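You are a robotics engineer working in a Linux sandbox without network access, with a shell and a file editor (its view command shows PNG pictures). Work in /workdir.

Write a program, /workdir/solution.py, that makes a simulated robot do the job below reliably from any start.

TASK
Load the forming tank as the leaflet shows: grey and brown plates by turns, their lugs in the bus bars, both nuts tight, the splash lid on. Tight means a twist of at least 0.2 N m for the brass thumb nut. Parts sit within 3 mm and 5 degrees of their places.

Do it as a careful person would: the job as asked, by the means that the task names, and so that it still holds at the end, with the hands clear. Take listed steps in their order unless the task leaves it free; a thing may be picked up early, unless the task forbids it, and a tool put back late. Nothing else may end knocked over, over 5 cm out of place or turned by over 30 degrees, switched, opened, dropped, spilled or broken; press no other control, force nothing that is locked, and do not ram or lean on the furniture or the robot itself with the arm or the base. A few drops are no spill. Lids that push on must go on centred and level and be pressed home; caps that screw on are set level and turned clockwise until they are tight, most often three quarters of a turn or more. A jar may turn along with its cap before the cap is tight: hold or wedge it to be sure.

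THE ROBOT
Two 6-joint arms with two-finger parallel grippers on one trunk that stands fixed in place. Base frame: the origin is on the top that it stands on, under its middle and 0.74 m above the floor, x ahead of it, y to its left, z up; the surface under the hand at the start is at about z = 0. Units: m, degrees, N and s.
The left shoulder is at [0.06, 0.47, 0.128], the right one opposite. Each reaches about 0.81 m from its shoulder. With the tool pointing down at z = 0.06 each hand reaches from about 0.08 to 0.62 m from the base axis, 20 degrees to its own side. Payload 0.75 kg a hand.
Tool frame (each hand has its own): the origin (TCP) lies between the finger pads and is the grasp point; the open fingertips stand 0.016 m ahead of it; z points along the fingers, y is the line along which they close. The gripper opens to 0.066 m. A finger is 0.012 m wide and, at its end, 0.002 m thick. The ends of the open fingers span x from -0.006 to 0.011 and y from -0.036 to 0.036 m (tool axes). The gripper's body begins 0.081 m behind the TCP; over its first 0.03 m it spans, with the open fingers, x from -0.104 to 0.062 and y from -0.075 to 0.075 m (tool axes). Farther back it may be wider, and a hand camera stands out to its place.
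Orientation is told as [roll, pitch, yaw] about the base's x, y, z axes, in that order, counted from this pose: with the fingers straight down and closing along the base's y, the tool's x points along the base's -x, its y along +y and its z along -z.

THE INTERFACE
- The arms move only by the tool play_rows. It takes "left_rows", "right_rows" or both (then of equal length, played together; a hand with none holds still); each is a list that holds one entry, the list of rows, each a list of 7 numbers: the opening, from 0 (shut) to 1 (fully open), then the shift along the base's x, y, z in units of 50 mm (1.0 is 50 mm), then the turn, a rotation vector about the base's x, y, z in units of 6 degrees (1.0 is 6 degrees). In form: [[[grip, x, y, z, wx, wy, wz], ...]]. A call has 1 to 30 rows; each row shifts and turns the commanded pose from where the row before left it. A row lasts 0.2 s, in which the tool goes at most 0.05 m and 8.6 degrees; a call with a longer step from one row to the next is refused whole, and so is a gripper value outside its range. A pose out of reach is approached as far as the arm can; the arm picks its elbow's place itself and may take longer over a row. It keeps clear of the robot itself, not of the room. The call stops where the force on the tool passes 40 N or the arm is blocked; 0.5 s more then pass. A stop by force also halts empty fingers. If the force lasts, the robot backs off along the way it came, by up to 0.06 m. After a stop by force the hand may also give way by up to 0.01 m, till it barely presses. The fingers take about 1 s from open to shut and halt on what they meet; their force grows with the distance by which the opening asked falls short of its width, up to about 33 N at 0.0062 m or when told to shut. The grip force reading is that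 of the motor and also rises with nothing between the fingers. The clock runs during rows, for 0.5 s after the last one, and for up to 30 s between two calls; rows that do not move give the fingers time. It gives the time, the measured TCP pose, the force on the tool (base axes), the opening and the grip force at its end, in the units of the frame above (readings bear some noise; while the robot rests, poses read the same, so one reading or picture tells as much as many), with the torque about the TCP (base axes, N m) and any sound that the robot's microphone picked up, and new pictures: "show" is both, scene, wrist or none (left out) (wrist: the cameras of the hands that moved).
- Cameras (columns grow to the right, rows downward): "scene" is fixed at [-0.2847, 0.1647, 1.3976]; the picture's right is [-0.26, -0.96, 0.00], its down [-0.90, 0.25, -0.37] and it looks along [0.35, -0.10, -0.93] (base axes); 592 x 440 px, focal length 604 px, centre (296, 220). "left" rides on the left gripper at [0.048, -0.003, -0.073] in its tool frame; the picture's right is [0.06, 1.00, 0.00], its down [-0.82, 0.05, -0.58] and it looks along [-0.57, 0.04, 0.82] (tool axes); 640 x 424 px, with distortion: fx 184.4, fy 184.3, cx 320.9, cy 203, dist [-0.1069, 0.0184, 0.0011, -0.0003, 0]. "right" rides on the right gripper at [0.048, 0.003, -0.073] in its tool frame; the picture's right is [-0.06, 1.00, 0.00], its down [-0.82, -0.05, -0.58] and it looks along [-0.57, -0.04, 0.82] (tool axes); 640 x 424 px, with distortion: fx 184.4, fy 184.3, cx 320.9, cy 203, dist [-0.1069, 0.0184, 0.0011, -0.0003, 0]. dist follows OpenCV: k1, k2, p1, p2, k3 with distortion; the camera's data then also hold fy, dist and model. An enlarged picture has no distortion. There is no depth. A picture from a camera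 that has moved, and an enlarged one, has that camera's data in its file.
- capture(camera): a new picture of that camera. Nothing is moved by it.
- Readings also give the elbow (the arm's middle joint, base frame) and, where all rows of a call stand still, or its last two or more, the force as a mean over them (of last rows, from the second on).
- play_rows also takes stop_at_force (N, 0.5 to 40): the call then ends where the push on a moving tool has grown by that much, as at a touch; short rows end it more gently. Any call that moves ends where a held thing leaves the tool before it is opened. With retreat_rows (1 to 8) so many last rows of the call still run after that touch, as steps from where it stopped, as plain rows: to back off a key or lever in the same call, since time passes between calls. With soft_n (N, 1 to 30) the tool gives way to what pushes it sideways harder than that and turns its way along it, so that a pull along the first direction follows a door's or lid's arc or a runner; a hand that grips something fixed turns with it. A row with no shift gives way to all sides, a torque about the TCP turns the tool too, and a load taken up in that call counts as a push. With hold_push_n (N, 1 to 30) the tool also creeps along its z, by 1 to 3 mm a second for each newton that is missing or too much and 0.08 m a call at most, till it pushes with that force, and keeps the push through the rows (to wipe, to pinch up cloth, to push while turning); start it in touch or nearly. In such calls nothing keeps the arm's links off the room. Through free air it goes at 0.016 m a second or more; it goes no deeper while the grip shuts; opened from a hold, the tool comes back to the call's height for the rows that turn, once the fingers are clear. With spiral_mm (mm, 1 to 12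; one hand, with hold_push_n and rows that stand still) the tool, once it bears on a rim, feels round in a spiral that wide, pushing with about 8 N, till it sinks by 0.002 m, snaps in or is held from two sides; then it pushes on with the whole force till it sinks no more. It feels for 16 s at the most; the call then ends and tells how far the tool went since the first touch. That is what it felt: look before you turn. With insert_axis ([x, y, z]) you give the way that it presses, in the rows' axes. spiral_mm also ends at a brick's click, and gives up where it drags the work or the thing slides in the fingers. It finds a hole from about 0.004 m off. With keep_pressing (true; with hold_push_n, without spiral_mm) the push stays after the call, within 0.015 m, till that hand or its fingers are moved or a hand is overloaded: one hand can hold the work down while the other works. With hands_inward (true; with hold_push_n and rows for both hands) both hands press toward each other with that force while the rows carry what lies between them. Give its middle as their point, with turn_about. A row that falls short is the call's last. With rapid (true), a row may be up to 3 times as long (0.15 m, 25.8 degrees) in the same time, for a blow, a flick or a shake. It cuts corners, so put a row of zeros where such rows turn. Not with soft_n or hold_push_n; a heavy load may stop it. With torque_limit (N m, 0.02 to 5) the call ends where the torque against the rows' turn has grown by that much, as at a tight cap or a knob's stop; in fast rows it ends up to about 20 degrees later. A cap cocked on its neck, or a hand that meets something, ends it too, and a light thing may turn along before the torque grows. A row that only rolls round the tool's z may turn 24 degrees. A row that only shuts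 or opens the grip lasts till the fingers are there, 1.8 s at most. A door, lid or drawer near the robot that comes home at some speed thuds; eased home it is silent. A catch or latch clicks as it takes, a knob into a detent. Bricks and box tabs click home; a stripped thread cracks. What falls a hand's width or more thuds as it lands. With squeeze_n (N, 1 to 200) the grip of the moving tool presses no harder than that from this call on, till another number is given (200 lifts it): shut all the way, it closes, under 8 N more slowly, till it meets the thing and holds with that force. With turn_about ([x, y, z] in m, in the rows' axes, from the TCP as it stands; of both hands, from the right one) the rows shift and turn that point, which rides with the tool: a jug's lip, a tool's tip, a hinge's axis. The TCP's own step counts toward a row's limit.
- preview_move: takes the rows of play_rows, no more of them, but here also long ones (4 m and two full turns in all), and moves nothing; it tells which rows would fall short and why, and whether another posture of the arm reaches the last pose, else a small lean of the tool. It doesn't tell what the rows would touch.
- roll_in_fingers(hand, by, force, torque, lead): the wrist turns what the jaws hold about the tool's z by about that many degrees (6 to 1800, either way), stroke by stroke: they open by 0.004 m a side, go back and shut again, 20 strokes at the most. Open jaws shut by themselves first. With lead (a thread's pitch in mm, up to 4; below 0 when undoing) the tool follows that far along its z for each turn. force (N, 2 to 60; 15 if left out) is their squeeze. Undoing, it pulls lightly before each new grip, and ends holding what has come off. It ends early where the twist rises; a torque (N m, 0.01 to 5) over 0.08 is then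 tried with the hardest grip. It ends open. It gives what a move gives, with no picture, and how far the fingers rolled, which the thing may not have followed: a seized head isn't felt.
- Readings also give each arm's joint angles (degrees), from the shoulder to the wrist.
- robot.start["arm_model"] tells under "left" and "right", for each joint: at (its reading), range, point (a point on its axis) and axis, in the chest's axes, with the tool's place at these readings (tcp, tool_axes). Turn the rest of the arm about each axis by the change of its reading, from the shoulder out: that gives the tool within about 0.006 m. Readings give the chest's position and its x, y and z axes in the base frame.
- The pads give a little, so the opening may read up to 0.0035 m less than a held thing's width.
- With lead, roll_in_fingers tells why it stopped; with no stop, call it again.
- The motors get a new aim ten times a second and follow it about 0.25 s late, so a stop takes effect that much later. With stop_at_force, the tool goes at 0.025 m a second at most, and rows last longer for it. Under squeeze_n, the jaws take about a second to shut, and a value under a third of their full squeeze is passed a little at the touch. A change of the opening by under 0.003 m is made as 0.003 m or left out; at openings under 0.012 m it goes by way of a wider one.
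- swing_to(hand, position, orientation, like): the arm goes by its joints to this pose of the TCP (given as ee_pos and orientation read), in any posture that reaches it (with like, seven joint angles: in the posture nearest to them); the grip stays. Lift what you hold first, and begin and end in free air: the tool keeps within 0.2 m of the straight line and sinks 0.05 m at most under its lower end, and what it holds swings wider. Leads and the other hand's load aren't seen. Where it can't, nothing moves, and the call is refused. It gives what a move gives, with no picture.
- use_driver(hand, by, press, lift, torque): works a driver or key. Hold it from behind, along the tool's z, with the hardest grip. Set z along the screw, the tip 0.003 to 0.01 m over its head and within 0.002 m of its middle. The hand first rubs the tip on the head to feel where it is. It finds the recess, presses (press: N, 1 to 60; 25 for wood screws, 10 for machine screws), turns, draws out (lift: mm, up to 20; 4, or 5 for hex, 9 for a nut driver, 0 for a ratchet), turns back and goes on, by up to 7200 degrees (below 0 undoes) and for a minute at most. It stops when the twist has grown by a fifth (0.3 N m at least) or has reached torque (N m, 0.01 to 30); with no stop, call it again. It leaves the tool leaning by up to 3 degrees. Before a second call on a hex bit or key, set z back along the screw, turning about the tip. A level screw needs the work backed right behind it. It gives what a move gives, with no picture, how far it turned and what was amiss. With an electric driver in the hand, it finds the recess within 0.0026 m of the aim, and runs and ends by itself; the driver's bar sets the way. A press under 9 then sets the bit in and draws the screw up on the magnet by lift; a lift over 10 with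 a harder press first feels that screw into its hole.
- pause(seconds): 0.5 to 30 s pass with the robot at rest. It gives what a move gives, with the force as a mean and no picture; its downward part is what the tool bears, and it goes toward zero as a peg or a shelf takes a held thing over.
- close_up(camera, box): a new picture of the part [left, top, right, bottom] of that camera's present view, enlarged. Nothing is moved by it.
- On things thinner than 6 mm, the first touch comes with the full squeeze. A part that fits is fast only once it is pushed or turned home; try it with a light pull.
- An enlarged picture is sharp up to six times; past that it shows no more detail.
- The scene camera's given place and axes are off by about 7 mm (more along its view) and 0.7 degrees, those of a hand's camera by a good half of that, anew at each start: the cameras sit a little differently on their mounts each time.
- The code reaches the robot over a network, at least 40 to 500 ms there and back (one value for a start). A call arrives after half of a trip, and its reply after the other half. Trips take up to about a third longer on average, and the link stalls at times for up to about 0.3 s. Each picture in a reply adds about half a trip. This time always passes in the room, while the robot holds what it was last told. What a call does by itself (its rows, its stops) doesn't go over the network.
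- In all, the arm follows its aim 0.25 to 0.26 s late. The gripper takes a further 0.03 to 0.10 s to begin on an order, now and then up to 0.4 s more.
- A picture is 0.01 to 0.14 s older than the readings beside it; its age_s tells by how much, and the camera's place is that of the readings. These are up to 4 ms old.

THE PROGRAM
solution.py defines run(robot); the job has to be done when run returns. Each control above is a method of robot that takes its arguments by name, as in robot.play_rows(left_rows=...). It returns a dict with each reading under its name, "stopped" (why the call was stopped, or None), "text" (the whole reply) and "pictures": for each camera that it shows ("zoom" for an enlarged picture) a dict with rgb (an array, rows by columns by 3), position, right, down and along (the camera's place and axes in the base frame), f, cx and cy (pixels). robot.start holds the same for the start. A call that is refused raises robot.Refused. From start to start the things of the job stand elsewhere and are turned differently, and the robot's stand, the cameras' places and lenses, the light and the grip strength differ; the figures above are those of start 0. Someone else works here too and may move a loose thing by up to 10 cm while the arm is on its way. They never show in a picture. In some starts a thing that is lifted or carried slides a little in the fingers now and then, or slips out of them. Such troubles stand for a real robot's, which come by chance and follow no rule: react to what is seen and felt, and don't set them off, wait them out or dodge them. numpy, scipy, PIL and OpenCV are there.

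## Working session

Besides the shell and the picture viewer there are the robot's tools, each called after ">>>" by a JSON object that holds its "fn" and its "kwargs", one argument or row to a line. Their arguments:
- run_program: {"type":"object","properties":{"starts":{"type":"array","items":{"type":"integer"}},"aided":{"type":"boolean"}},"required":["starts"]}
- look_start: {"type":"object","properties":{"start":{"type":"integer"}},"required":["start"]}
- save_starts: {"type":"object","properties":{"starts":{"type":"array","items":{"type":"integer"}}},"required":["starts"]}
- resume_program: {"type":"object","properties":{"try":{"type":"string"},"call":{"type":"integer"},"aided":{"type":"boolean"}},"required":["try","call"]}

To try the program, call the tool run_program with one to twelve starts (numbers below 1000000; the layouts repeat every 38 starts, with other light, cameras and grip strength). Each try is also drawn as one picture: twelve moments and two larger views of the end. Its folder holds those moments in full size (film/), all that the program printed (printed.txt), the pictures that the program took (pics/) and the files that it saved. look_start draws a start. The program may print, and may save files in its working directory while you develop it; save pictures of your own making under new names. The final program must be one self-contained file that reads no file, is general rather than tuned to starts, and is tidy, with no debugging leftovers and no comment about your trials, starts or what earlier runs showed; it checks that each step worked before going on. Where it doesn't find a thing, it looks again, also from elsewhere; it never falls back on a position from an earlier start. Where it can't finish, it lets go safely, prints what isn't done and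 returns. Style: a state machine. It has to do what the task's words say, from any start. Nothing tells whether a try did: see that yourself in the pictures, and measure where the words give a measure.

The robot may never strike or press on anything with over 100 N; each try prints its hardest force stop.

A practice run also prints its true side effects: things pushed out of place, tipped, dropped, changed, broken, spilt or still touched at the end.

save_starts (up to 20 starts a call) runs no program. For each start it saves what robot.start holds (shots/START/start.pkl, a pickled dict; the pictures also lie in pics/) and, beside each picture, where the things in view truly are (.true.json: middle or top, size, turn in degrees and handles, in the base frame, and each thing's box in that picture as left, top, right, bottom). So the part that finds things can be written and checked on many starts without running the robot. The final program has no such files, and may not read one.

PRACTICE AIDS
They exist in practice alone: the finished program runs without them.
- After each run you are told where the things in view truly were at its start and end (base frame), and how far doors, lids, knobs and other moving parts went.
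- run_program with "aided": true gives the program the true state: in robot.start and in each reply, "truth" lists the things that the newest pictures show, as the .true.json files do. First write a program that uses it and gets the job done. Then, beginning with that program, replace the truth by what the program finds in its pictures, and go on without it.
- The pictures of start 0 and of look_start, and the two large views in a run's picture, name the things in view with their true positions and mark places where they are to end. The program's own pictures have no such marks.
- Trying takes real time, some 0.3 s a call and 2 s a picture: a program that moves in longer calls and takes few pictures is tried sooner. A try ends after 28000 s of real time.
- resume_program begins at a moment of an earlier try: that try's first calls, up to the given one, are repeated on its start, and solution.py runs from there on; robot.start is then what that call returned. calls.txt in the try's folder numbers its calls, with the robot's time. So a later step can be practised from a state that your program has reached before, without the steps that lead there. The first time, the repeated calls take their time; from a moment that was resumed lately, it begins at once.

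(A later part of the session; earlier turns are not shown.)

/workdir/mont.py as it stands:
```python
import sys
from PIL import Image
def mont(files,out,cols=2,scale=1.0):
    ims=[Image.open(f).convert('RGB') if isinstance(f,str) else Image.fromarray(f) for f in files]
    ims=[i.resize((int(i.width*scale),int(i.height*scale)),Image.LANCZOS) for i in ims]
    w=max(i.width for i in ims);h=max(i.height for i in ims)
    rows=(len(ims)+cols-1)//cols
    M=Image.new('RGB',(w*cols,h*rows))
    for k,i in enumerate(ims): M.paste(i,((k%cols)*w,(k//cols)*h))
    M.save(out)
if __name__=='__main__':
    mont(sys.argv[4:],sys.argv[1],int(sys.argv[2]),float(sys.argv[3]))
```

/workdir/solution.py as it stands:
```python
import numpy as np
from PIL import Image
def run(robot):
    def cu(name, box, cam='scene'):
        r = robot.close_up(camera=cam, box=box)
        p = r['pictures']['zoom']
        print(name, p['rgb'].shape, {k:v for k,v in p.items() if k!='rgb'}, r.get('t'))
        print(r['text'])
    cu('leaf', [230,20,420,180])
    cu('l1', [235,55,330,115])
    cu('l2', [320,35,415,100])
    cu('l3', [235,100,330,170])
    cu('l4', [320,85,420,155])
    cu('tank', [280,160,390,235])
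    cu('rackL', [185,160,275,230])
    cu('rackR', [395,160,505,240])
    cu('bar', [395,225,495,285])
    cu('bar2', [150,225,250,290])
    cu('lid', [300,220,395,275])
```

View /workdir/v/a.png

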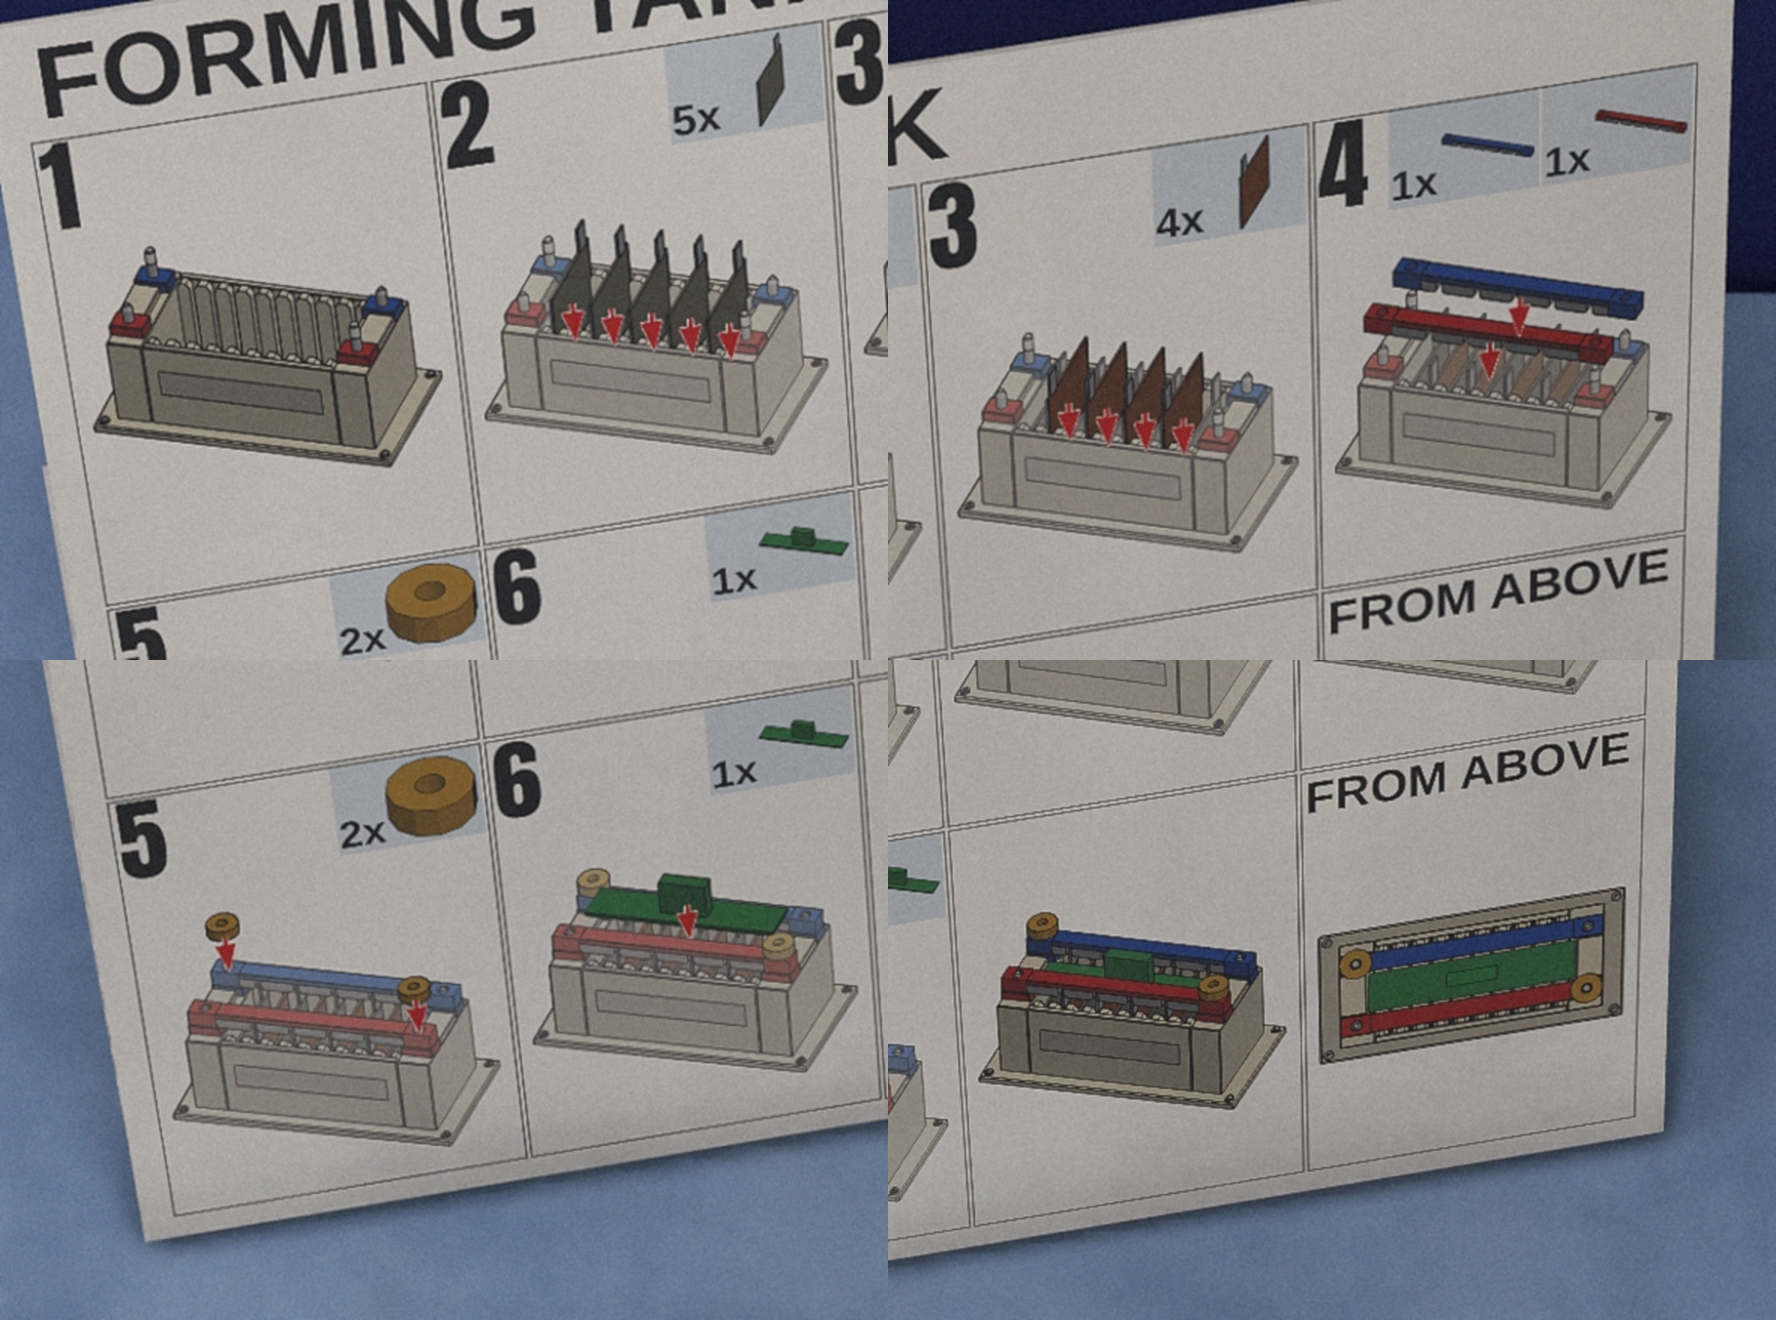

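View /workdir/v/b.png

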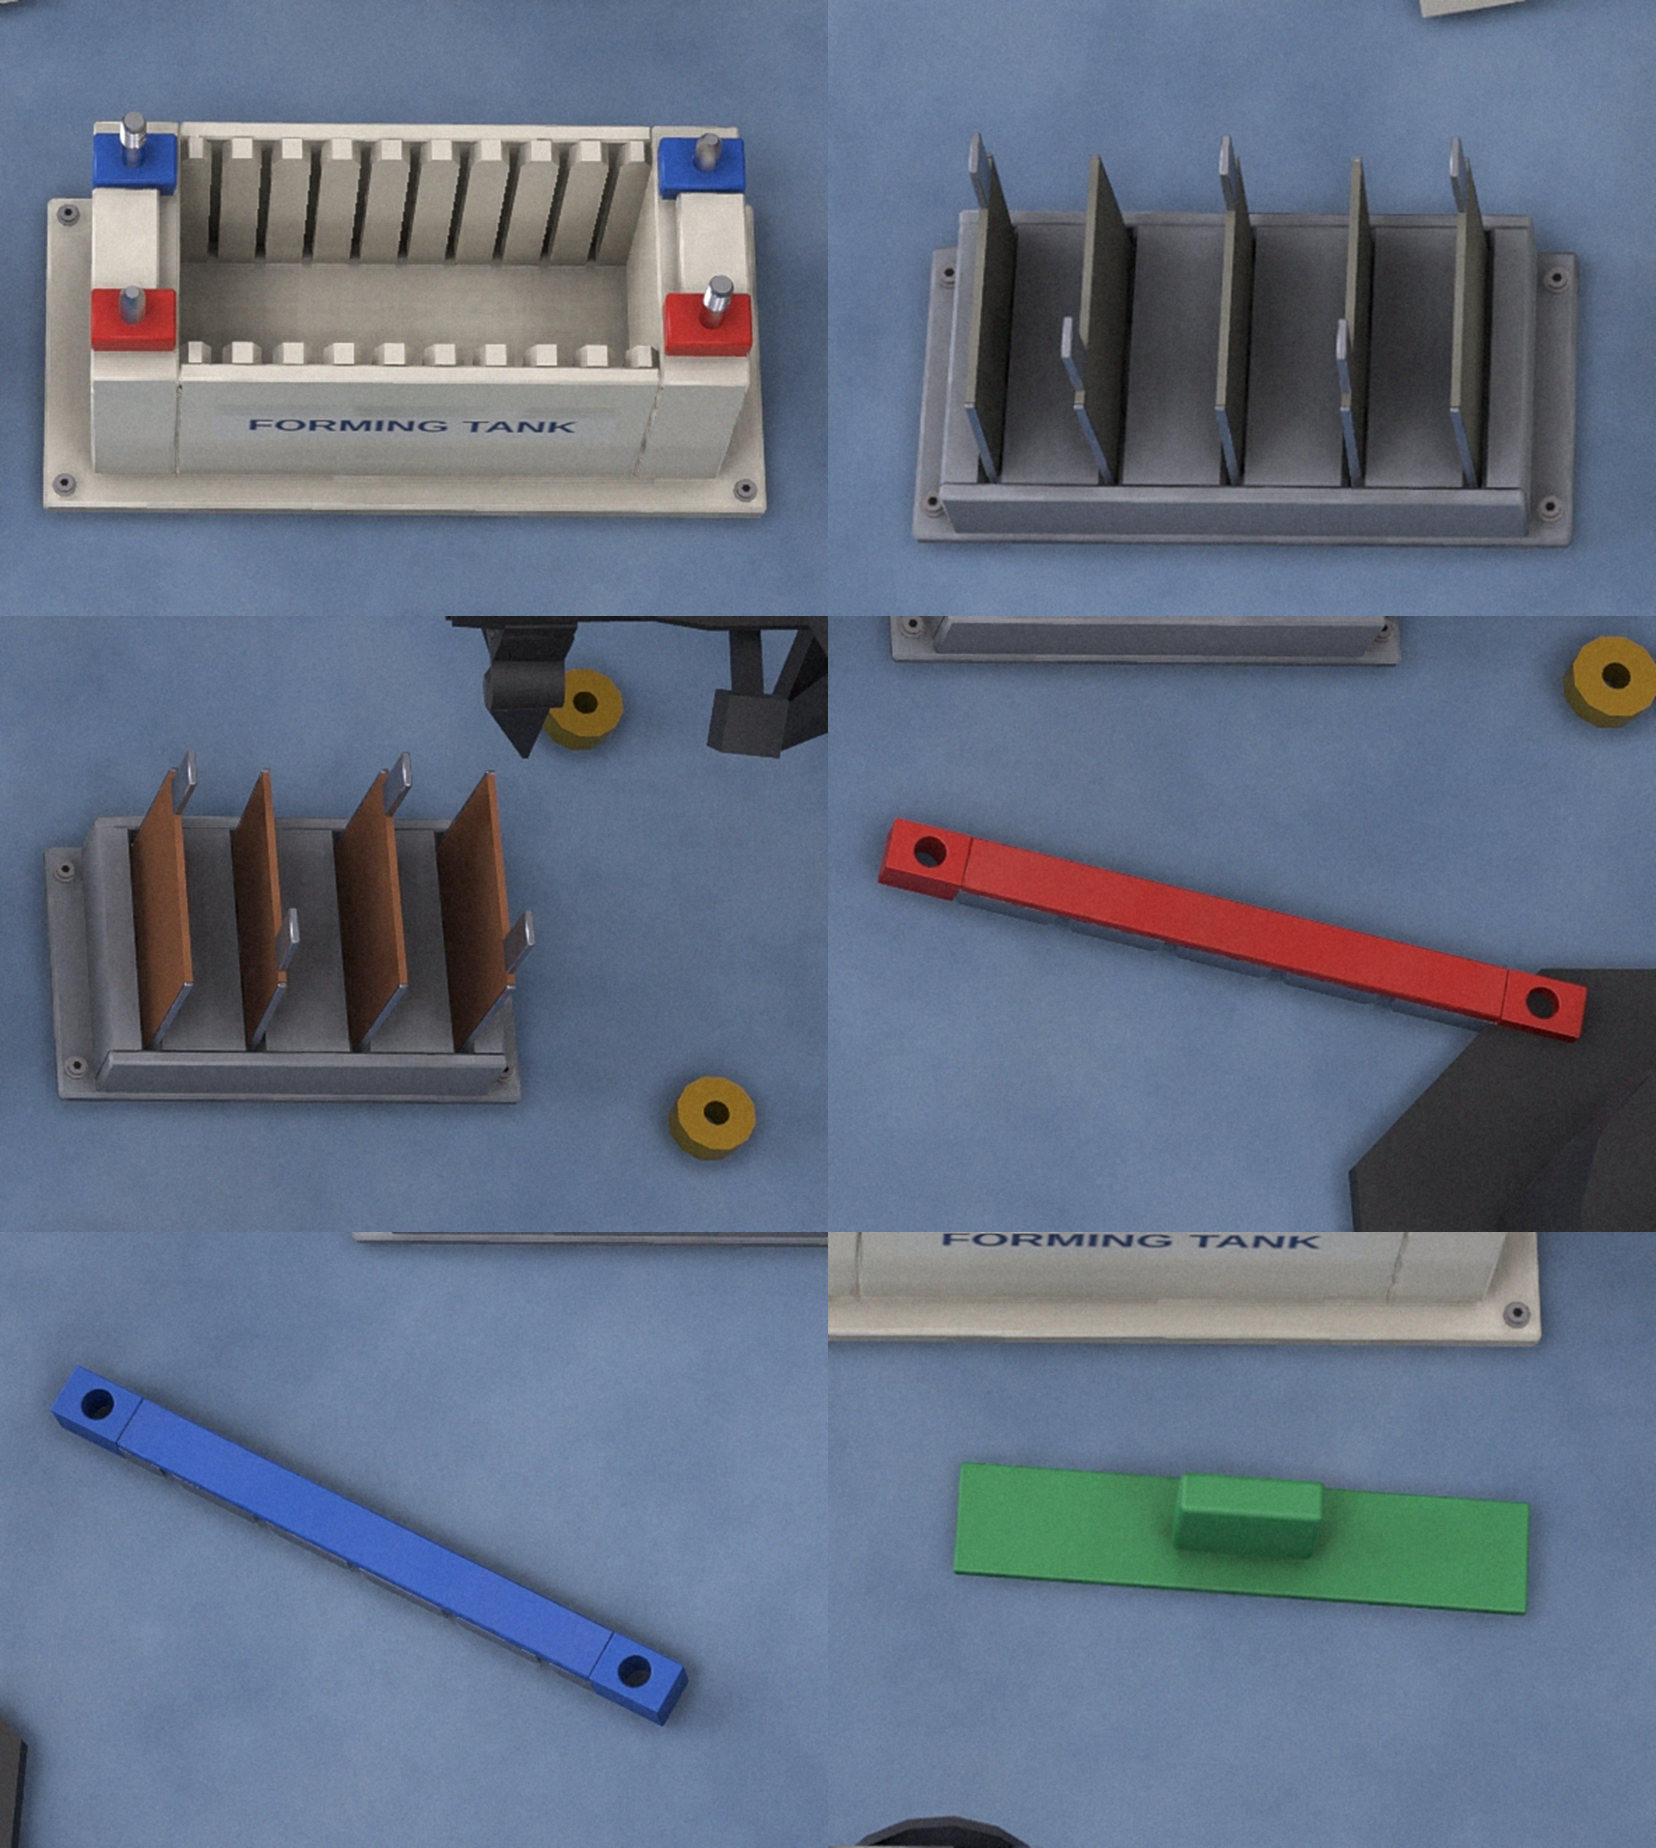

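```bash
cd /workdir; cat > survey.py <<'E'
import json,pickle,numpy as np
for s in range(38):
    T={}
    for c in ['scene']:
        d=json.load(open(f'shots/{s}/pics/000_{c}.true.json'))
        for t in d['things']: T.setdefault(t['name'],[]).append(t)
    st=pickle.load(open(f'shots/{s}/start.pkl','rb'))
    f=lambda t:'(%.3f %.3f %4d)'%(t['centre'][0],t['centre'][1],t['yaw'])
    o=f'{s:2d} '
    for n in T:
        if 'plate' in n:
            o+=n[:9]+' x%.3f '%T[n][0]['centre'][0]+' '.join('%.3f%s'%(t['centre'][1],'+' if t['yaw']>0 else '-') for t in T[n])+' y%d|'%T[n][0]['yaw']
    o+='\n     '
    for n in T:
        if 'plate' not in n: o+=n[:4]+''.join(f(t) for t in T[n])
    print(o, st['pictures']['scene']['position'], st['pictures']['scene']['f'])
E
python3 survey.py; python3 -c "
import pickle
from mont import mont
ims=[pickle.load(open(f'shots/{s}/start.pkl','rb'))['pictures']['scene']['rgb'] for s in range(38)]
mont(ims[2:14],'v/a.png',3,1.0);mont(ims[14:26],'v/b.png',3,1.0);mont(ims[26:38],'v/c.png',3,1.0)"
```

```text
 0 small neg x0.305 0.356- 0.325+ 0.288- 0.254+ 0.223- y-90|small pos x0.305 -0.171- -0.202+ -0.239- -0.273+ y-90|
     red (0.141 -0.272   86)blue(0.059 0.242   88)spla(0.175 0.064 -103)bras(0.322 -0.344   21)(0.381 -0.378  169)tank(0.504 0.090 -100) [-0.2847  0.1647  1.3976] 604.4
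 1 small neg x0.305 0.256- 0.225+ 0.188- 0.154+ 0.123- y-90|small pos x0.305 -0.271- -0.302+ -0.339- -0.373+ y-90|
     red (0.172 -0.337   76)blue(0.162 0.272 -116)spla(0.195 -0.103   86)bras(0.252 -0.458 -166)(0.401 -0.429 -104) [-0.2765  0.0152  1.4258] 604.4
 2 small neg x0.255 0.306- 0.275+ 0.238- 0.204+ 0.173- y-90|small pos x0.255 -0.221- -0.252+ -0.289- -0.323+ y-90|
     red (0.152 -0.306 -105)blue(0.082 0.225   32)spla(0.135 0.041  -88)bras(0.354 -0.400   47)(0.291 -0.388    4)tank(0.474 -0.081  -86) [-0.2816  0.4302  0.9641] 523.5
 3 small neg x0.305 0.356- 0.325+ 0.288- 0.254+ 0.223- y-90|small pos x0.305 -0.171- -0.202+ -0.239- -0.273+ y-90|
     red (0.147 -0.204  -84)blue(0.066 0.246   45)spla(0.192 0.096  -92)bras(0.297 -0.423  133)(0.496 -0.247 -158)tank(0.595 0.048  -98) [0.0723 0.2747 1.0574] 437.0
 4 small neg x0.255 0.307- 0.275+ 0.239- 0.205+ 0.173- y-90|small pos x0.255 -0.220- -0.252+ -0.288- -0.322+ y-90|
     red (0.022 -0.196 -128)blue(0.049 0.162  -80)spla(0.145 -0.021 -101)bras(0.206 -0.393  -76)(0.318 -0.463   19)tank(0.508 0.105  -95) [-0.2026 -0.2138  1.0903] 462.1
 5 small neg x0.305 0.306- 0.275+ 0.238- 0.204+ 0.173- y-90|small pos x0.305 -0.221- -0.252+ -0.289- -0.323+ y-90|
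     red (0.095 -0.251  116)blue(0.102 0.132   85)spla(0.162 0.010   93)bras(0.220 -0.475   72)(0.214 -0.357 -175)tank(0.516 -0.017 -100) [-0.0668 -0.0592  1.1502] 479.5
 6 small neg x0.255 0.306- 0.275+ 0.238- 0.204+ 0.173- y-90|small pos x0.255 -0.221- -0.252+ -0.289- -0.323+ y-90|
     red (0.000 -0.161  -19)blue(0.020 0.219  117)spla(0.117 -0.002  -96)bras(0.289 -0.391   89)(0.229 -0.438  -11)tank(0.533 -0.009 -102) [-0.0628  0.0554  1.0923] 568.5
 7 small neg x0.305 0.356- 0.325+ 0.288- 0.254+ 0.223- y-90|small pos x0.305 -0.171- -0.202+ -0.239- -0.273+ y-90|
     red (0.124 -0.222   45)blue(0.062 0.254  149)spla(0.162 0.050  -60)bras(0.320 -0.346 -143)(0.304 -0.411  -69)tank(0.558 -0.069 -101) [-0.288  -0.3071  0.9362] 557.6
 8 small neg x0.305 0.356- 0.325+ 0.288- 0.254+ 0.223- y-90|small pos x0.305 -0.171- -0.202+ -0.239- -0.273+ y-90|
     red (0.133 -0.201  113)blue(0.139 0.298   41)spla(0.181 0.029 -114)bras(0.222 -0.323   -1)(0.363 -0.338  140)tank(0.530 -0.029 -101) [-0.3074 -0.3128  0.8969] 570.7
 9 small neg x0.305 0.356- 0.325+ 0.288- 0.254+ 0.223- y-90|small pos x0.305 -0.171- -0.202+ -0.239- -0.273+ y-90|
     red (0.123 -0.169  122)blue(0.091 0.221 -122)spla(0.219 0.119  -94)bras(0.289 -0.345   38)(0.450 -0.361 -103)tank(0.544 -0.032  -85) [-0.4329 -0.8926  0.9247] 604.4
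10 small neg x0.205 0.357- 0.325+ 0.289- 0.255+ 0.223- y-90|small pos x0.205 -0.170- -0.202+ -0.238- -0.272+ y-90|
     red (0.050 -0.216  -58)blue(0.007 0.254  -47)spla(0.108 -0.011  -81)bras(0.257 -0.344  -59)(0.307 -0.339   19)tank(0.421 -0.047 -104) [-0.226  -0.0452  1.0742] 538.5
11 small neg x0.305 0.356- 0.325+ 0.288- 0.254+ 0.223- y-90|small pos x0.305 -0.171- -0.202+ -0.239- -0.273+ y-90|
     red (0.135 -0.191 -115)blue(0.178 0.245  -74)spla(0.194 0.047  -89)bras(0.364 -0.406  -22)(0.369 -0.356  -20)tank(0.616 0.114  -91) [-0.1728 -0.1126  1.4077] 604.4
12 small neg x0.305 0.356- 0.325+ 0.288- 0.254+ 0.223- y-90|small pos x0.305 -0.171- -0.202+ -0.239- -0.273+ y-90|
     red (0.140 -0.187  -74)blue(0.020 0.162 -127)spla(0.187 0.030  -73)bras(0.214 -0.318 -142)(0.342 -0.373   70)tank(0.587 0.071  -83) [0.0048 0.1081 1.0637] 530.3
13 small neg x0.255 0.356- 0.325+ 0.288- 0.254+ 0.223- y-90|small pos x0.255 -0.171- -0.202+ -0.239- -0.273+ y-90|
     red (0.071 -0.233  -85)blue(0.089 0.255  111)spla(0.111 0.044 -103)bras(0.200 -0.328  180)(0.251 -0.373  129)tank(0.506 0.152  -83) [-0.0654 -0.0426  1.0697] 449.1
14 small neg x0.305 0.356- 0.325+ 0.288- 0.254+ 0.223- y-90|small pos x0.305 -0.171- -0.202+ -0.239- -0.273+ y-90|
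     red (0.109 -0.139  108)blue(0.180 0.334   71)spla(0.197 0.132  -80)bras(0.179 -0.371   31)(0.316 -0.359 -130)tank(0.539 0.043 -107) [0.0416 0.2781 1.0668] 465.5
15 small neg x0.255 0.306- 0.275+ 0.238- 0.204+ 0.173- y-90|small pos x0.255 -0.221- -0.252+ -0.289- -0.323+ y-90|
     red (0.048 -0.168  -61)blue(0.080 0.239  114)spla(0.151 -0.080  -89)bras(0.186 -0.368  -52)(0.247 -0.413  133)tank(0.497 0.039 -104) [-0.1744 -0.1249  1.0561] 498.4
16 small neg x0.305 0.256- 0.225+ 0.188- 0.154+ 0.123- y-90|small pos x0.305 -0.271- -0.302+ -0.339- -0.373+ y-90|
     red (0.087 -0.193  -59)blue(0.151 0.174   68)spla(0.194 -0.027  -98)bras(0.275 -0.528   37)(0.393 -0.452  138) [-0.0375 -0.0868  1.1761] 507.9
17 small neg x0.305 0.356- 0.325+ 0.288- 0.254+ 0.223- y-90|small pos x0.305 -0.171- -0.202+ -0.239- -0.273+ y-90|
     red (0.092 -0.156  -36)blue(0.127 0.306 -112)spla(0.178 0.086  -80)bras(0.176 -0.333 -110)(0.349 -0.376 -114)tank(0.512 0.017  -92) [-0.5655  0.8631  1.4783] 604.4
18 small neg x0.255 0.356- 0.325+ 0.288- 0.254+ 0.223- y-90|small pos x0.255 -0.171- -0.202+ -0.239- -0.273+ y-90|
     red (0.086 -0.301  -28)blue(0.023 0.200  -13)spla(0.162 0.002  -86)bras(0.216 -0.340 -152)(0.313 -0.336 -117)tank(0.522 -0.025 -100) [-0.0241  0.0308  1.0902] 468.7
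19 small neg x0.305 0.356- 0.325+ 0.288- 0.254+ 0.223- y-90|small pos x0.305 -0.171- -0.202+ -0.239- -0.273+ y-90|
     red (0.115 -0.257 -102)blue(0.178 0.299  -72)spla(0.175 -0.038  -87)bras(0.347 -0.341  -83)(0.507 -0.254  -39)tank(0.531 0.077  -78) [-0.1088 -0.1199  1.0561] 426.1
20 small neg x0.305 0.256- 0.225+ 0.188- 0.154+ 0.123- y-90|small pos x0.305 -0.271- -0.302+ -0.339- -0.373+ y-90|
     red (0.036 -0.274  136)blue(0.086 0.189   81)spla(0.170 -0.028 -106)bras(0.402 -0.417 -116)(0.424 -0.359  163)tank(0.593 0.023  -94) [-0.1207 -0.2275  1.0769] 401.6
21 small neg x0.305 0.357- 0.325+ 0.289- 0.255+ 0.223- y-90|small pos x0.305 -0.170- -0.202+ -0.238- -0.272+ y-90|
     red (0.145 -0.103  -86)blue(0.050 0.228   67)spla(0.216 -0.034  -82)bras(0.219 -0.304 -103)(0.444 -0.431   39)tank(0.540 0.080  -94) [-0.1358  1.1823  0.569 ] 604.4
22 small neg x0.255 0.306- 0.275+ 0.238- 0.204+ 0.173- y-90|small pos x0.255 -0.221- -0.252+ -0.289- -0.323+ y-90|
     red (0.044 -0.164 -125)blue(0.103 0.205   78)spla(0.163 -0.065  -88)bras(0.092 -0.317  -91)(0.292 -0.435 -128)tank(0.495 -0.138 -102) [-0.1956 -0.103   1.0767] 527.7
23 small neg x0.305 0.306- 0.275+ 0.238- 0.204+ 0.173- y-90|small pos x0.305 -0.221- -0.252+ -0.289- -0.323+ y-90|
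     red (0.091 -0.278 -106)blue(0.097 0.216  -51)spla(0.187 -0.036  -76)bras(0.227 -0.382  -63)(0.394 -0.354 -143)tank(0.594 0.119  -95) [-0.0113 -0.1328  1.1148] 388.1
24 small neg x0.305 0.356- 0.325+ 0.288- 0.254+ 0.223- y-90|small pos x0.305 -0.171- -0.202+ -0.239- -0.273+ y-90|
     red (0.160 -0.186  128)blue(0.114 0.281  -97)spla(0.179 0.066 -108)bras(0.144 -0.361  -23)(0.325 -0.353  -79)tank(0.524 0.011  -89) [-0.1308 -0.0236  1.0437] 558.1
25 small neg x0.305 0.356- 0.325+ 0.288- 0.254+ 0.223- y-90|small pos x0.305 -0.171- -0.202+ -0.239- -0.273+ y-90|
     red (0.041 -0.162  -52)blue(0.091 0.201 -143)spla(0.217 -0.080  -92)bras(0.356 -0.470   96)(0.461 -0.332   71)tank(0.548 0.049  -74) [-0.3877  0.2456  0.9304] 511.3
26 small neg x0.305 0.356- 0.325+ 0.288- 0.254+ 0.223- y-90|small pos x0.305 -0.171- -0.202+ -0.239- -0.273+ y-90|
     red (0.121 -0.192  -27)blue(0.035 0.167   87)spla(0.200 -0.010  -82)bras(0.280 -0.450  -78)(0.467 -0.303  149)tank(0.548 -0.021  -73) [-0.3787  0.4684  0.6841] 469.6
27 small neg x0.305 0.356- 0.325+ 0.288- 0.254+ 0.223- y-90|small pos x0.305 -0.171- -0.202+ -0.239- -0.273+ y-90|
     red (0.198 -0.236  108)blue(0.162 0.260  101)spla(0.197 -0.022  -62)bras(0.300 -0.328   65)(0.209 -0.377  -33)tank(0.529 0.141  -72) [-0.0313 -0.1334  1.0353] 419.9
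28 small neg x0.305 0.356- 0.325+ 0.288- 0.254+ 0.223- y-90|small pos x0.305 -0.171- -0.202+ -0.239- -0.273+ y-90|
     red (0.080 -0.196 -110)blue(0.079 0.254  -11)spla(0.186 0.096  -74)bras(0.275 -0.351   -4)(0.382 -0.321  -73)tank(0.605 -0.008  -84) [0.0064 0.2903 1.0168] 475.9
29 small neg x0.305 0.356- 0.325+ 0.288- 0.254+ 0.223- y-90|small pos x0.305 -0.171- -0.202+ -0.239- -0.273+ y-90|
     red (0.111 -0.243  -92)blue(0.110 0.169 -176)spla(0.171 0.004   98)bras(0.412 -0.320   96)(0.314 -0.386   57)tank(0.584 0.048 -102) [-0.2858 -0.0452  1.3706] 604.4
30 small neg x0.255 0.307- 0.275+ 0.239- 0.205+ 0.173- y-90|small pos x0.255 -0.220- -0.252+ -0.288- -0.322+ y-90|
     red (0.009 -0.178  144)blue(0.074 0.204  -38)spla(0.136 0.008  -80)bras(0.166 -0.371  -64)(0.474 -0.248  -39)tank(0.503 0.026  -93) [-0.3011 -0.5097  0.8469] 494.2
31 small neg x0.305 0.356- 0.325+ 0.288- 0.254+ 0.223- y-90|small pos x0.305 -0.171- -0.202+ -0.239- -0.273+ y-90|
     red (0.118 -0.199 -144)blue(0.133 0.158  -85)spla(0.213 0.029  -87)bras(0.244 -0.455 -134)(0.220 -0.318  -80)tank(0.598 0.017  -92) [-0.1255 -0.0292  1.063 ] 492.2
32 small neg x0.305 0.356- 0.325+ 0.288- 0.254+ 0.223- y-90|small pos x0.305 -0.171- -0.202+ -0.239- -0.273+ y-90|
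     red (0.109 -0.248  -15)blue(0.091 0.186  116)spla(0.197 -0.075  -96)bras(0.311 -0.357   89)(0.300 -0.408  100)tank(0.532 -0.091  -77) [ 0.1413 -1.1107  0.832 ] 604.4
33 small neg x0.305 0.356- 0.325+ 0.288- 0.254+ 0.223- y-90|small pos x0.305 -0.171- -0.202+ -0.239- -0.273+ y-90|
     red (0.068 -0.211 -179)blue(0.124 0.239  -35)spla(0.211 0.004  -88)bras(0.192 -0.348    7)(0.314 -0.351  -66)tank(0.522 0.132  -98) [-0.2088 -0.0682  1.0411] 464.3
34 small neg x0.305 0.256- 0.225+ 0.188- 0.154+ 0.123- y-90|small pos x0.305 -0.271- -0.302+ -0.339- -0.373+ y-90|
     red (0.020 -0.208  107)blue(0.216 0.205  102)spla(0.196 -0.088  -85)bras(0.264 -0.440    9)(0.323 -0.457    8)tank(0.587 -0.165  -80) [-0.3119 -0.1841  1.4464] 590.8
35 small neg x0.305 0.356- 0.325+ 0.288- 0.254+ 0.223- y-90|small pos x0.305 -0.171- -0.202+ -0.239- -0.273+ y-90|
     red (0.168 -0.282 -116)blue(0.166 0.274  115)spla(0.199 0.030  -85)bras(0.357 -0.372  148)(0.297 -0.337  -47)tank(0.556 -0.088  -83) [ 0.0454 -0.2992  1.0421] 374.0
36 small neg x0.255 0.356- 0.325+ 0.288- 0.254+ 0.223- y-90|small pos x0.255 -0.171- -0.202+ -0.239- -0.273+ y-90|
     red (0.012 -0.207   46)blue(0.103 0.283   65)spla(0.119 -0.017 -108)bras(0.228 -0.348 -172)(0.428 -0.315  -81)tank(0.508 0.028  -88) [-0.3725  0.4749  0.8767] 546.9
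37 small neg x0.305 0.356- 0.325+ 0.288- 0.254+ 0.223- y-90|small pos x0.305 -0.171- -0.202+ -0.239- -0.273+ y-90|
     red (0.142 -0.221 -129)blue(0.108 0.211  -64)spla(0.202 -0.018  -83)bras(0.236 -0.359   38)(0.371 -0.368 -118)tank(0.584 0.140  -80) [-0.1256  0.318   1.359 ] 604.4
```

View /workdir/v/a.png

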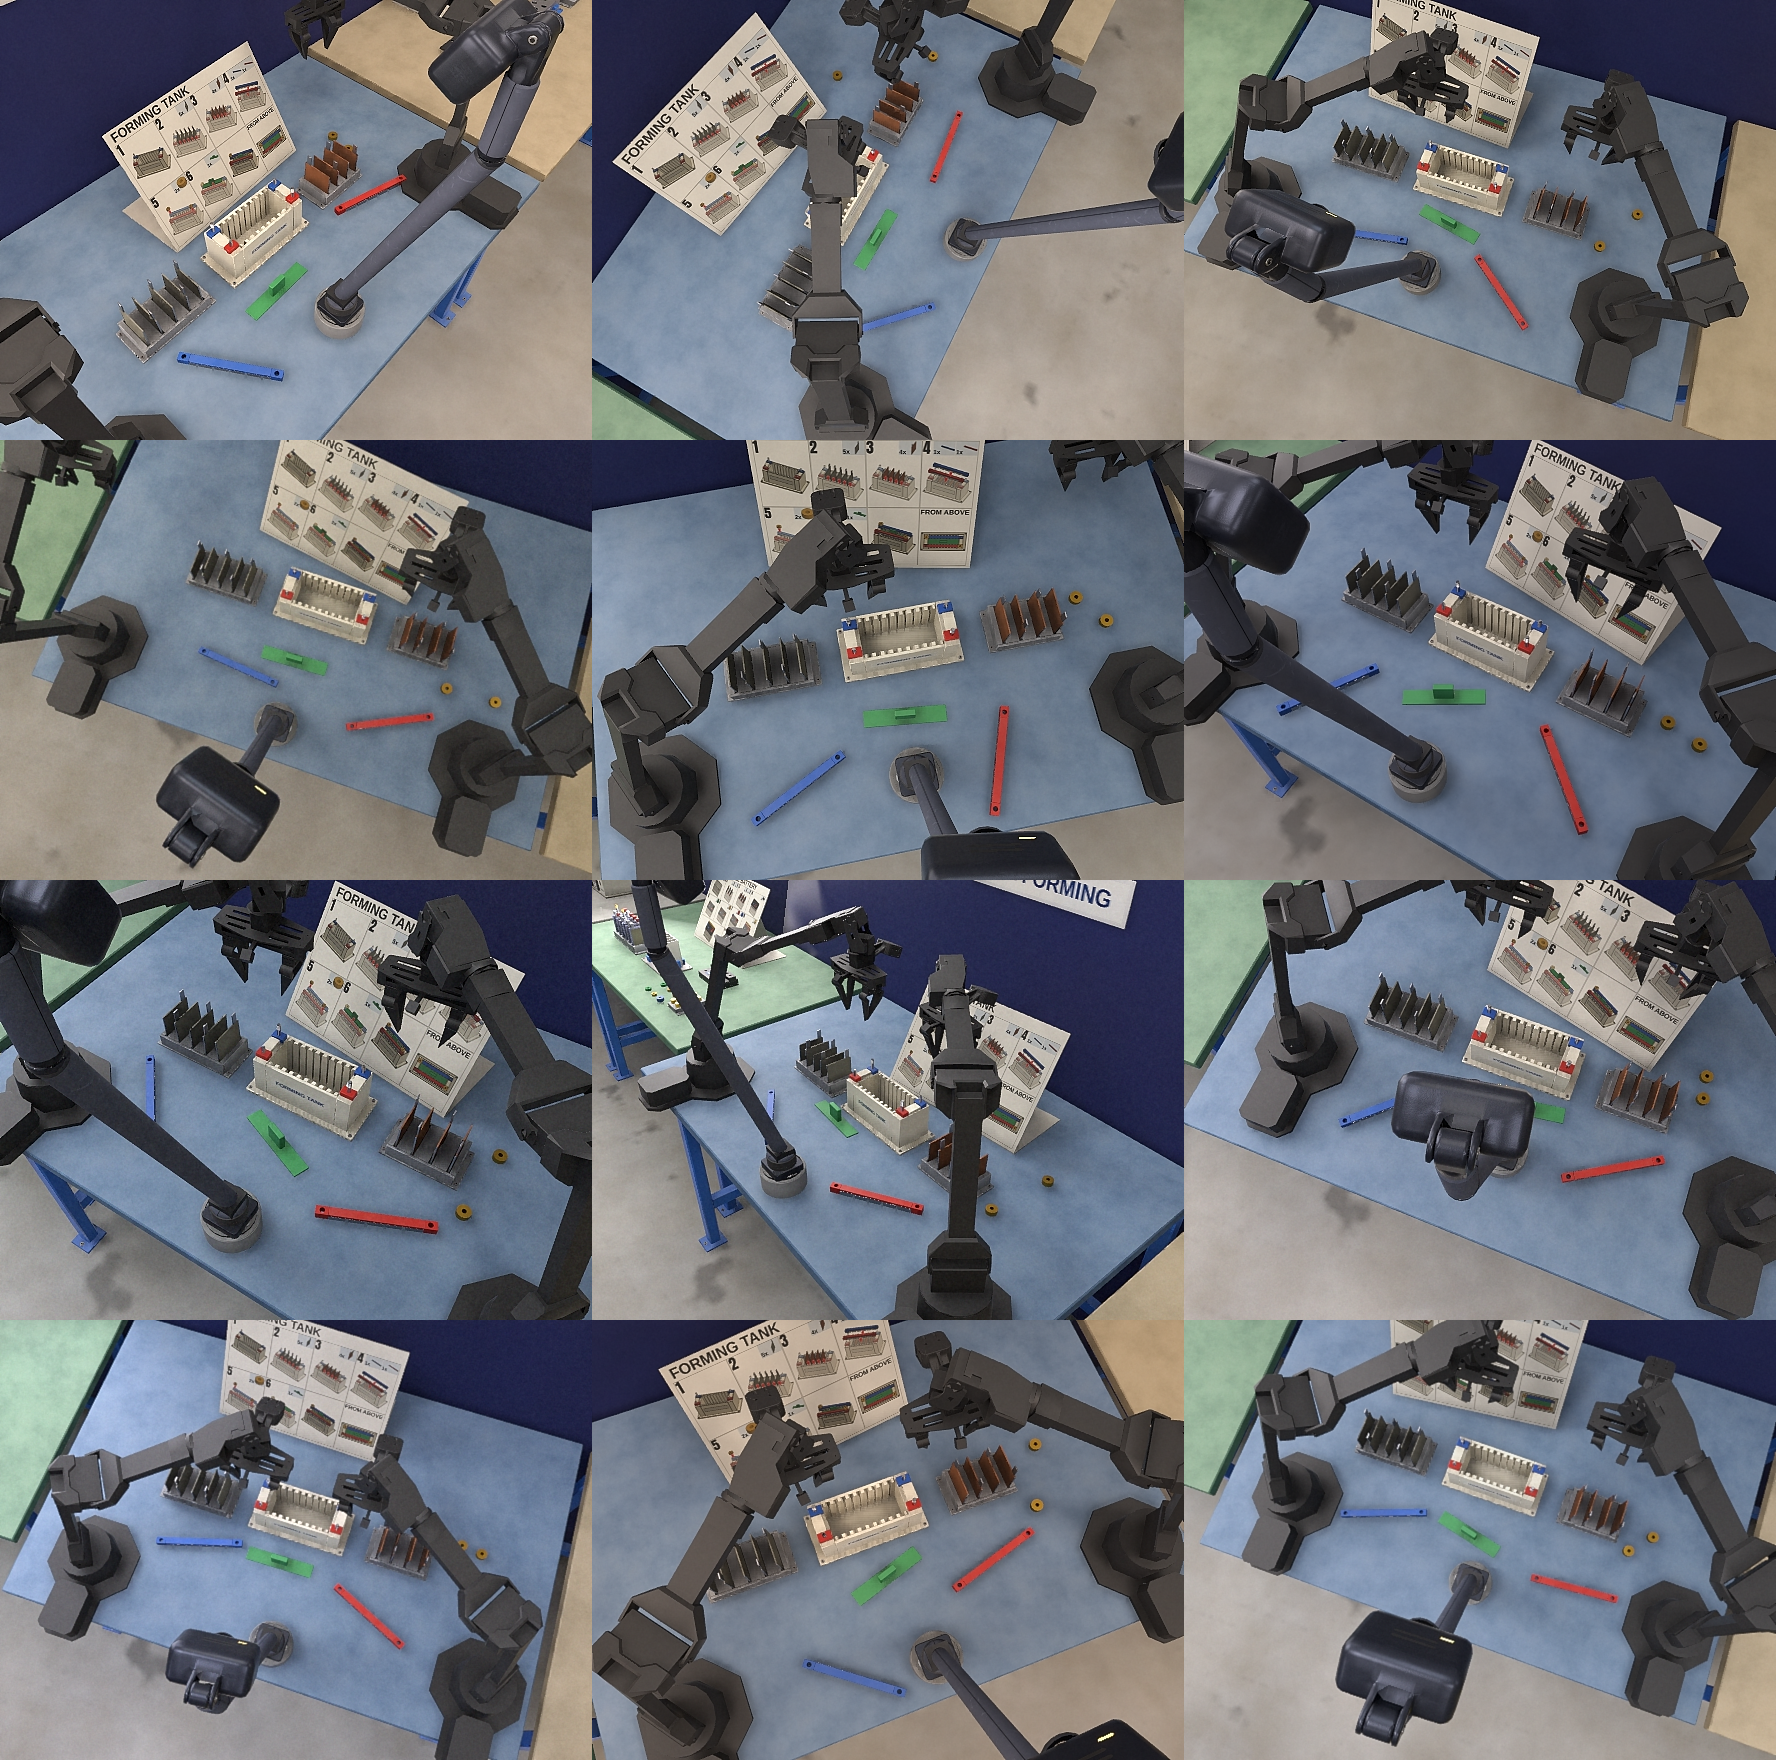

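```bash
cd /workdir
cat > base.py <<'E'
import numpy as np, pickle, time, os
from scipy.spatial.transform import Rotation as Rot
R0=np.diag([-1.,1,-1])
def ori(r,p,y): return Rot.from_euler('xyz',[r,p,y],degrees=True).as_matrix()@R0
class Bot:
    def __init__(s,robot):
        s.r=robot; s.last=dict(robot.start); s.grip={'left':1.,'right':1.}; s.log=[]
    def pose(s,h): return np.array(s.last[h+'_ee_pos']), ori(*s.last[h+'_orientation'])
    def call(s,name,tag=None,**k):
        t=time.time()
        r=getattr(s.r,name)(**k)
        s.last.update({a:b for a,b in r.items() if b is not None and a!='pictures'})
        s.log.append((name,tag,k,r,dict(s.last),time.time()-t))
        return r
    def rel(s,h,d,w=(0,0,0),grip=None,step=.03,astep=8,hold=0,**k):
        if grip is not None: s.grip[h]=grip
        d=np.array(d,float);w=np.array(w,float)
        n=int(max(1,np.ceil(np.linalg.norm(d)/step),np.ceil(np.linalg.norm(w)/astep)))
        rows=[[s.grip[h],*(d/n/.05),*(w/n/6)]]*n+[[s.grip[h],0,0,0,0,0,0]]*hold
        for i in range(0,len(rows),30):
            r=s.call('play_rows',**{h+'_rows':[[list(map(float,x)) for x in rows[i:i+30]]]},**k)
            if r['stopped']: print('STOP',r['stopped']); break
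        return r
    def goto(s,h,p,R,it=1,**k):
        for i in range(it):
            p0,Rn=s.pose(h)
            r=s.rel(h,np.array(p)-p0,Rot.from_matrix(R@Rn.T).as_rotvec(degrees=True),**k)
            s.show(h,'goto',p)
        return r
    def show(s,h,tag='',p=None):
        L=s.last
        print(tag,h,'t',L['t'],L[h+'_ee_pos'],L[h+'_orientation'],'F',L[h+'_wrist_force'],'w',L[h+'_grip_width'],L[h+'_grip_force'],'' if p is None else np.round((np.array(L[h+'_ee_pos'])-p)*1000,1))
    def cap(s,c,tag=None): return s.call('capture',tag,camera=c)['pictures'][c]
    def zoom(s,c,box,tag=None): return s.call('close_up',tag,camera=c,box=[int(b) for b in box])['pictures']['zoom']
    def zoom_at(s,c,cam,P,half,tag=None):
        d=np.array(P)-cam['position']; z=d@cam['along']
        u=cam['cx']+cam['f']*(d@cam['right'])/z; v=cam['cy']+cam['f']*(d@cam['down'])/z
        h=half*cam['f']/z
        H,W=cam['rgb'].shape[:2]
        return s.zoom(c,[max(0,u-h),max(0,v-h*H/W),min(W,u+h),min(H,v+h*H/W)],tag)
    def save(s): pickle.dump(s.log,open('log.pkl','wb'))
E
cat base.py > solution.py; cat >> solution.py <<'E'
def run(robot):
    print(os.getcwd(), os.listdir('.'), os.path.exists('/workdir/base.py'))
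    print([a for a in dir(robot) if not a.startswith('_')])
    b=Bot(robot)
    try:
        T=np.array([0.305,-0.0745,0])
        b.goto('right',[.28,-.42,.27],ori(0,0,0))
        b.goto('left',[.305,.19,.25],ori(0,0,0),it=3)
        print(b.log[-1][3]['text'])
        b.goto('left',[.305,.19,.16],ori(0,0,0),it=3)
        b.cap('left'); b.zoom('left',[220,60,420,260]); b.zoom('left',[0,0,640,424])
        b.goto('left',[.305,.19,.22],ori(0,0,0),it=1)
        b.goto('left',T+[0,0,.22],ori(0,0,0),it=3)
        b.cap('left'); b.zoom('left',[220,60,420,200])
        b.goto('left',T+[0,0,.15],ori(0,0,0),it=3)
        b.cap('left'); b.zoom('left',[170,50,470,250])
        b.rel('left',[0,0,0],grip=0,hold=5)
        b.cap('left'); b.zoom('left',[260,120,380,240])
        b.rel('left',[0,0,0],grip=.4,hold=5)
        b.cap('left'); b.zoom('left',[260,120,380,240])
        for i in range(8):
            b.rel('left',[0,0.0005,0]); b.show('left','y+.5')
        for i in range(8):
            b.rel('left',[0,-0.0005,0]); b.show('left','y-.5')
        for i in range(8):
            b.rel('left',[0,0,0.001]); b.show('left','z+1')
        for i in range(8):
            b.rel('left',[0,0,-0.001]); b.show('left','z-1')
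        b.call('pause',seconds=3); b.show('left','pause')
        b.goto('left',T+[0,0,.2],ori(0,0,-90),it=1,grip=1)
        b.cap('left')
        b.goto('left',T+[0,0,.2],ori(0,0,-180+1),it=3)
        b.cap('left'); b.zoom('left',[170,50,470,250])
        print(b.log[-4][3]['text'])
    finally:
        b.save()
        print([(l[0],round(l[-1],1)) for l in b.log])
E
```

```text
(no output)
```

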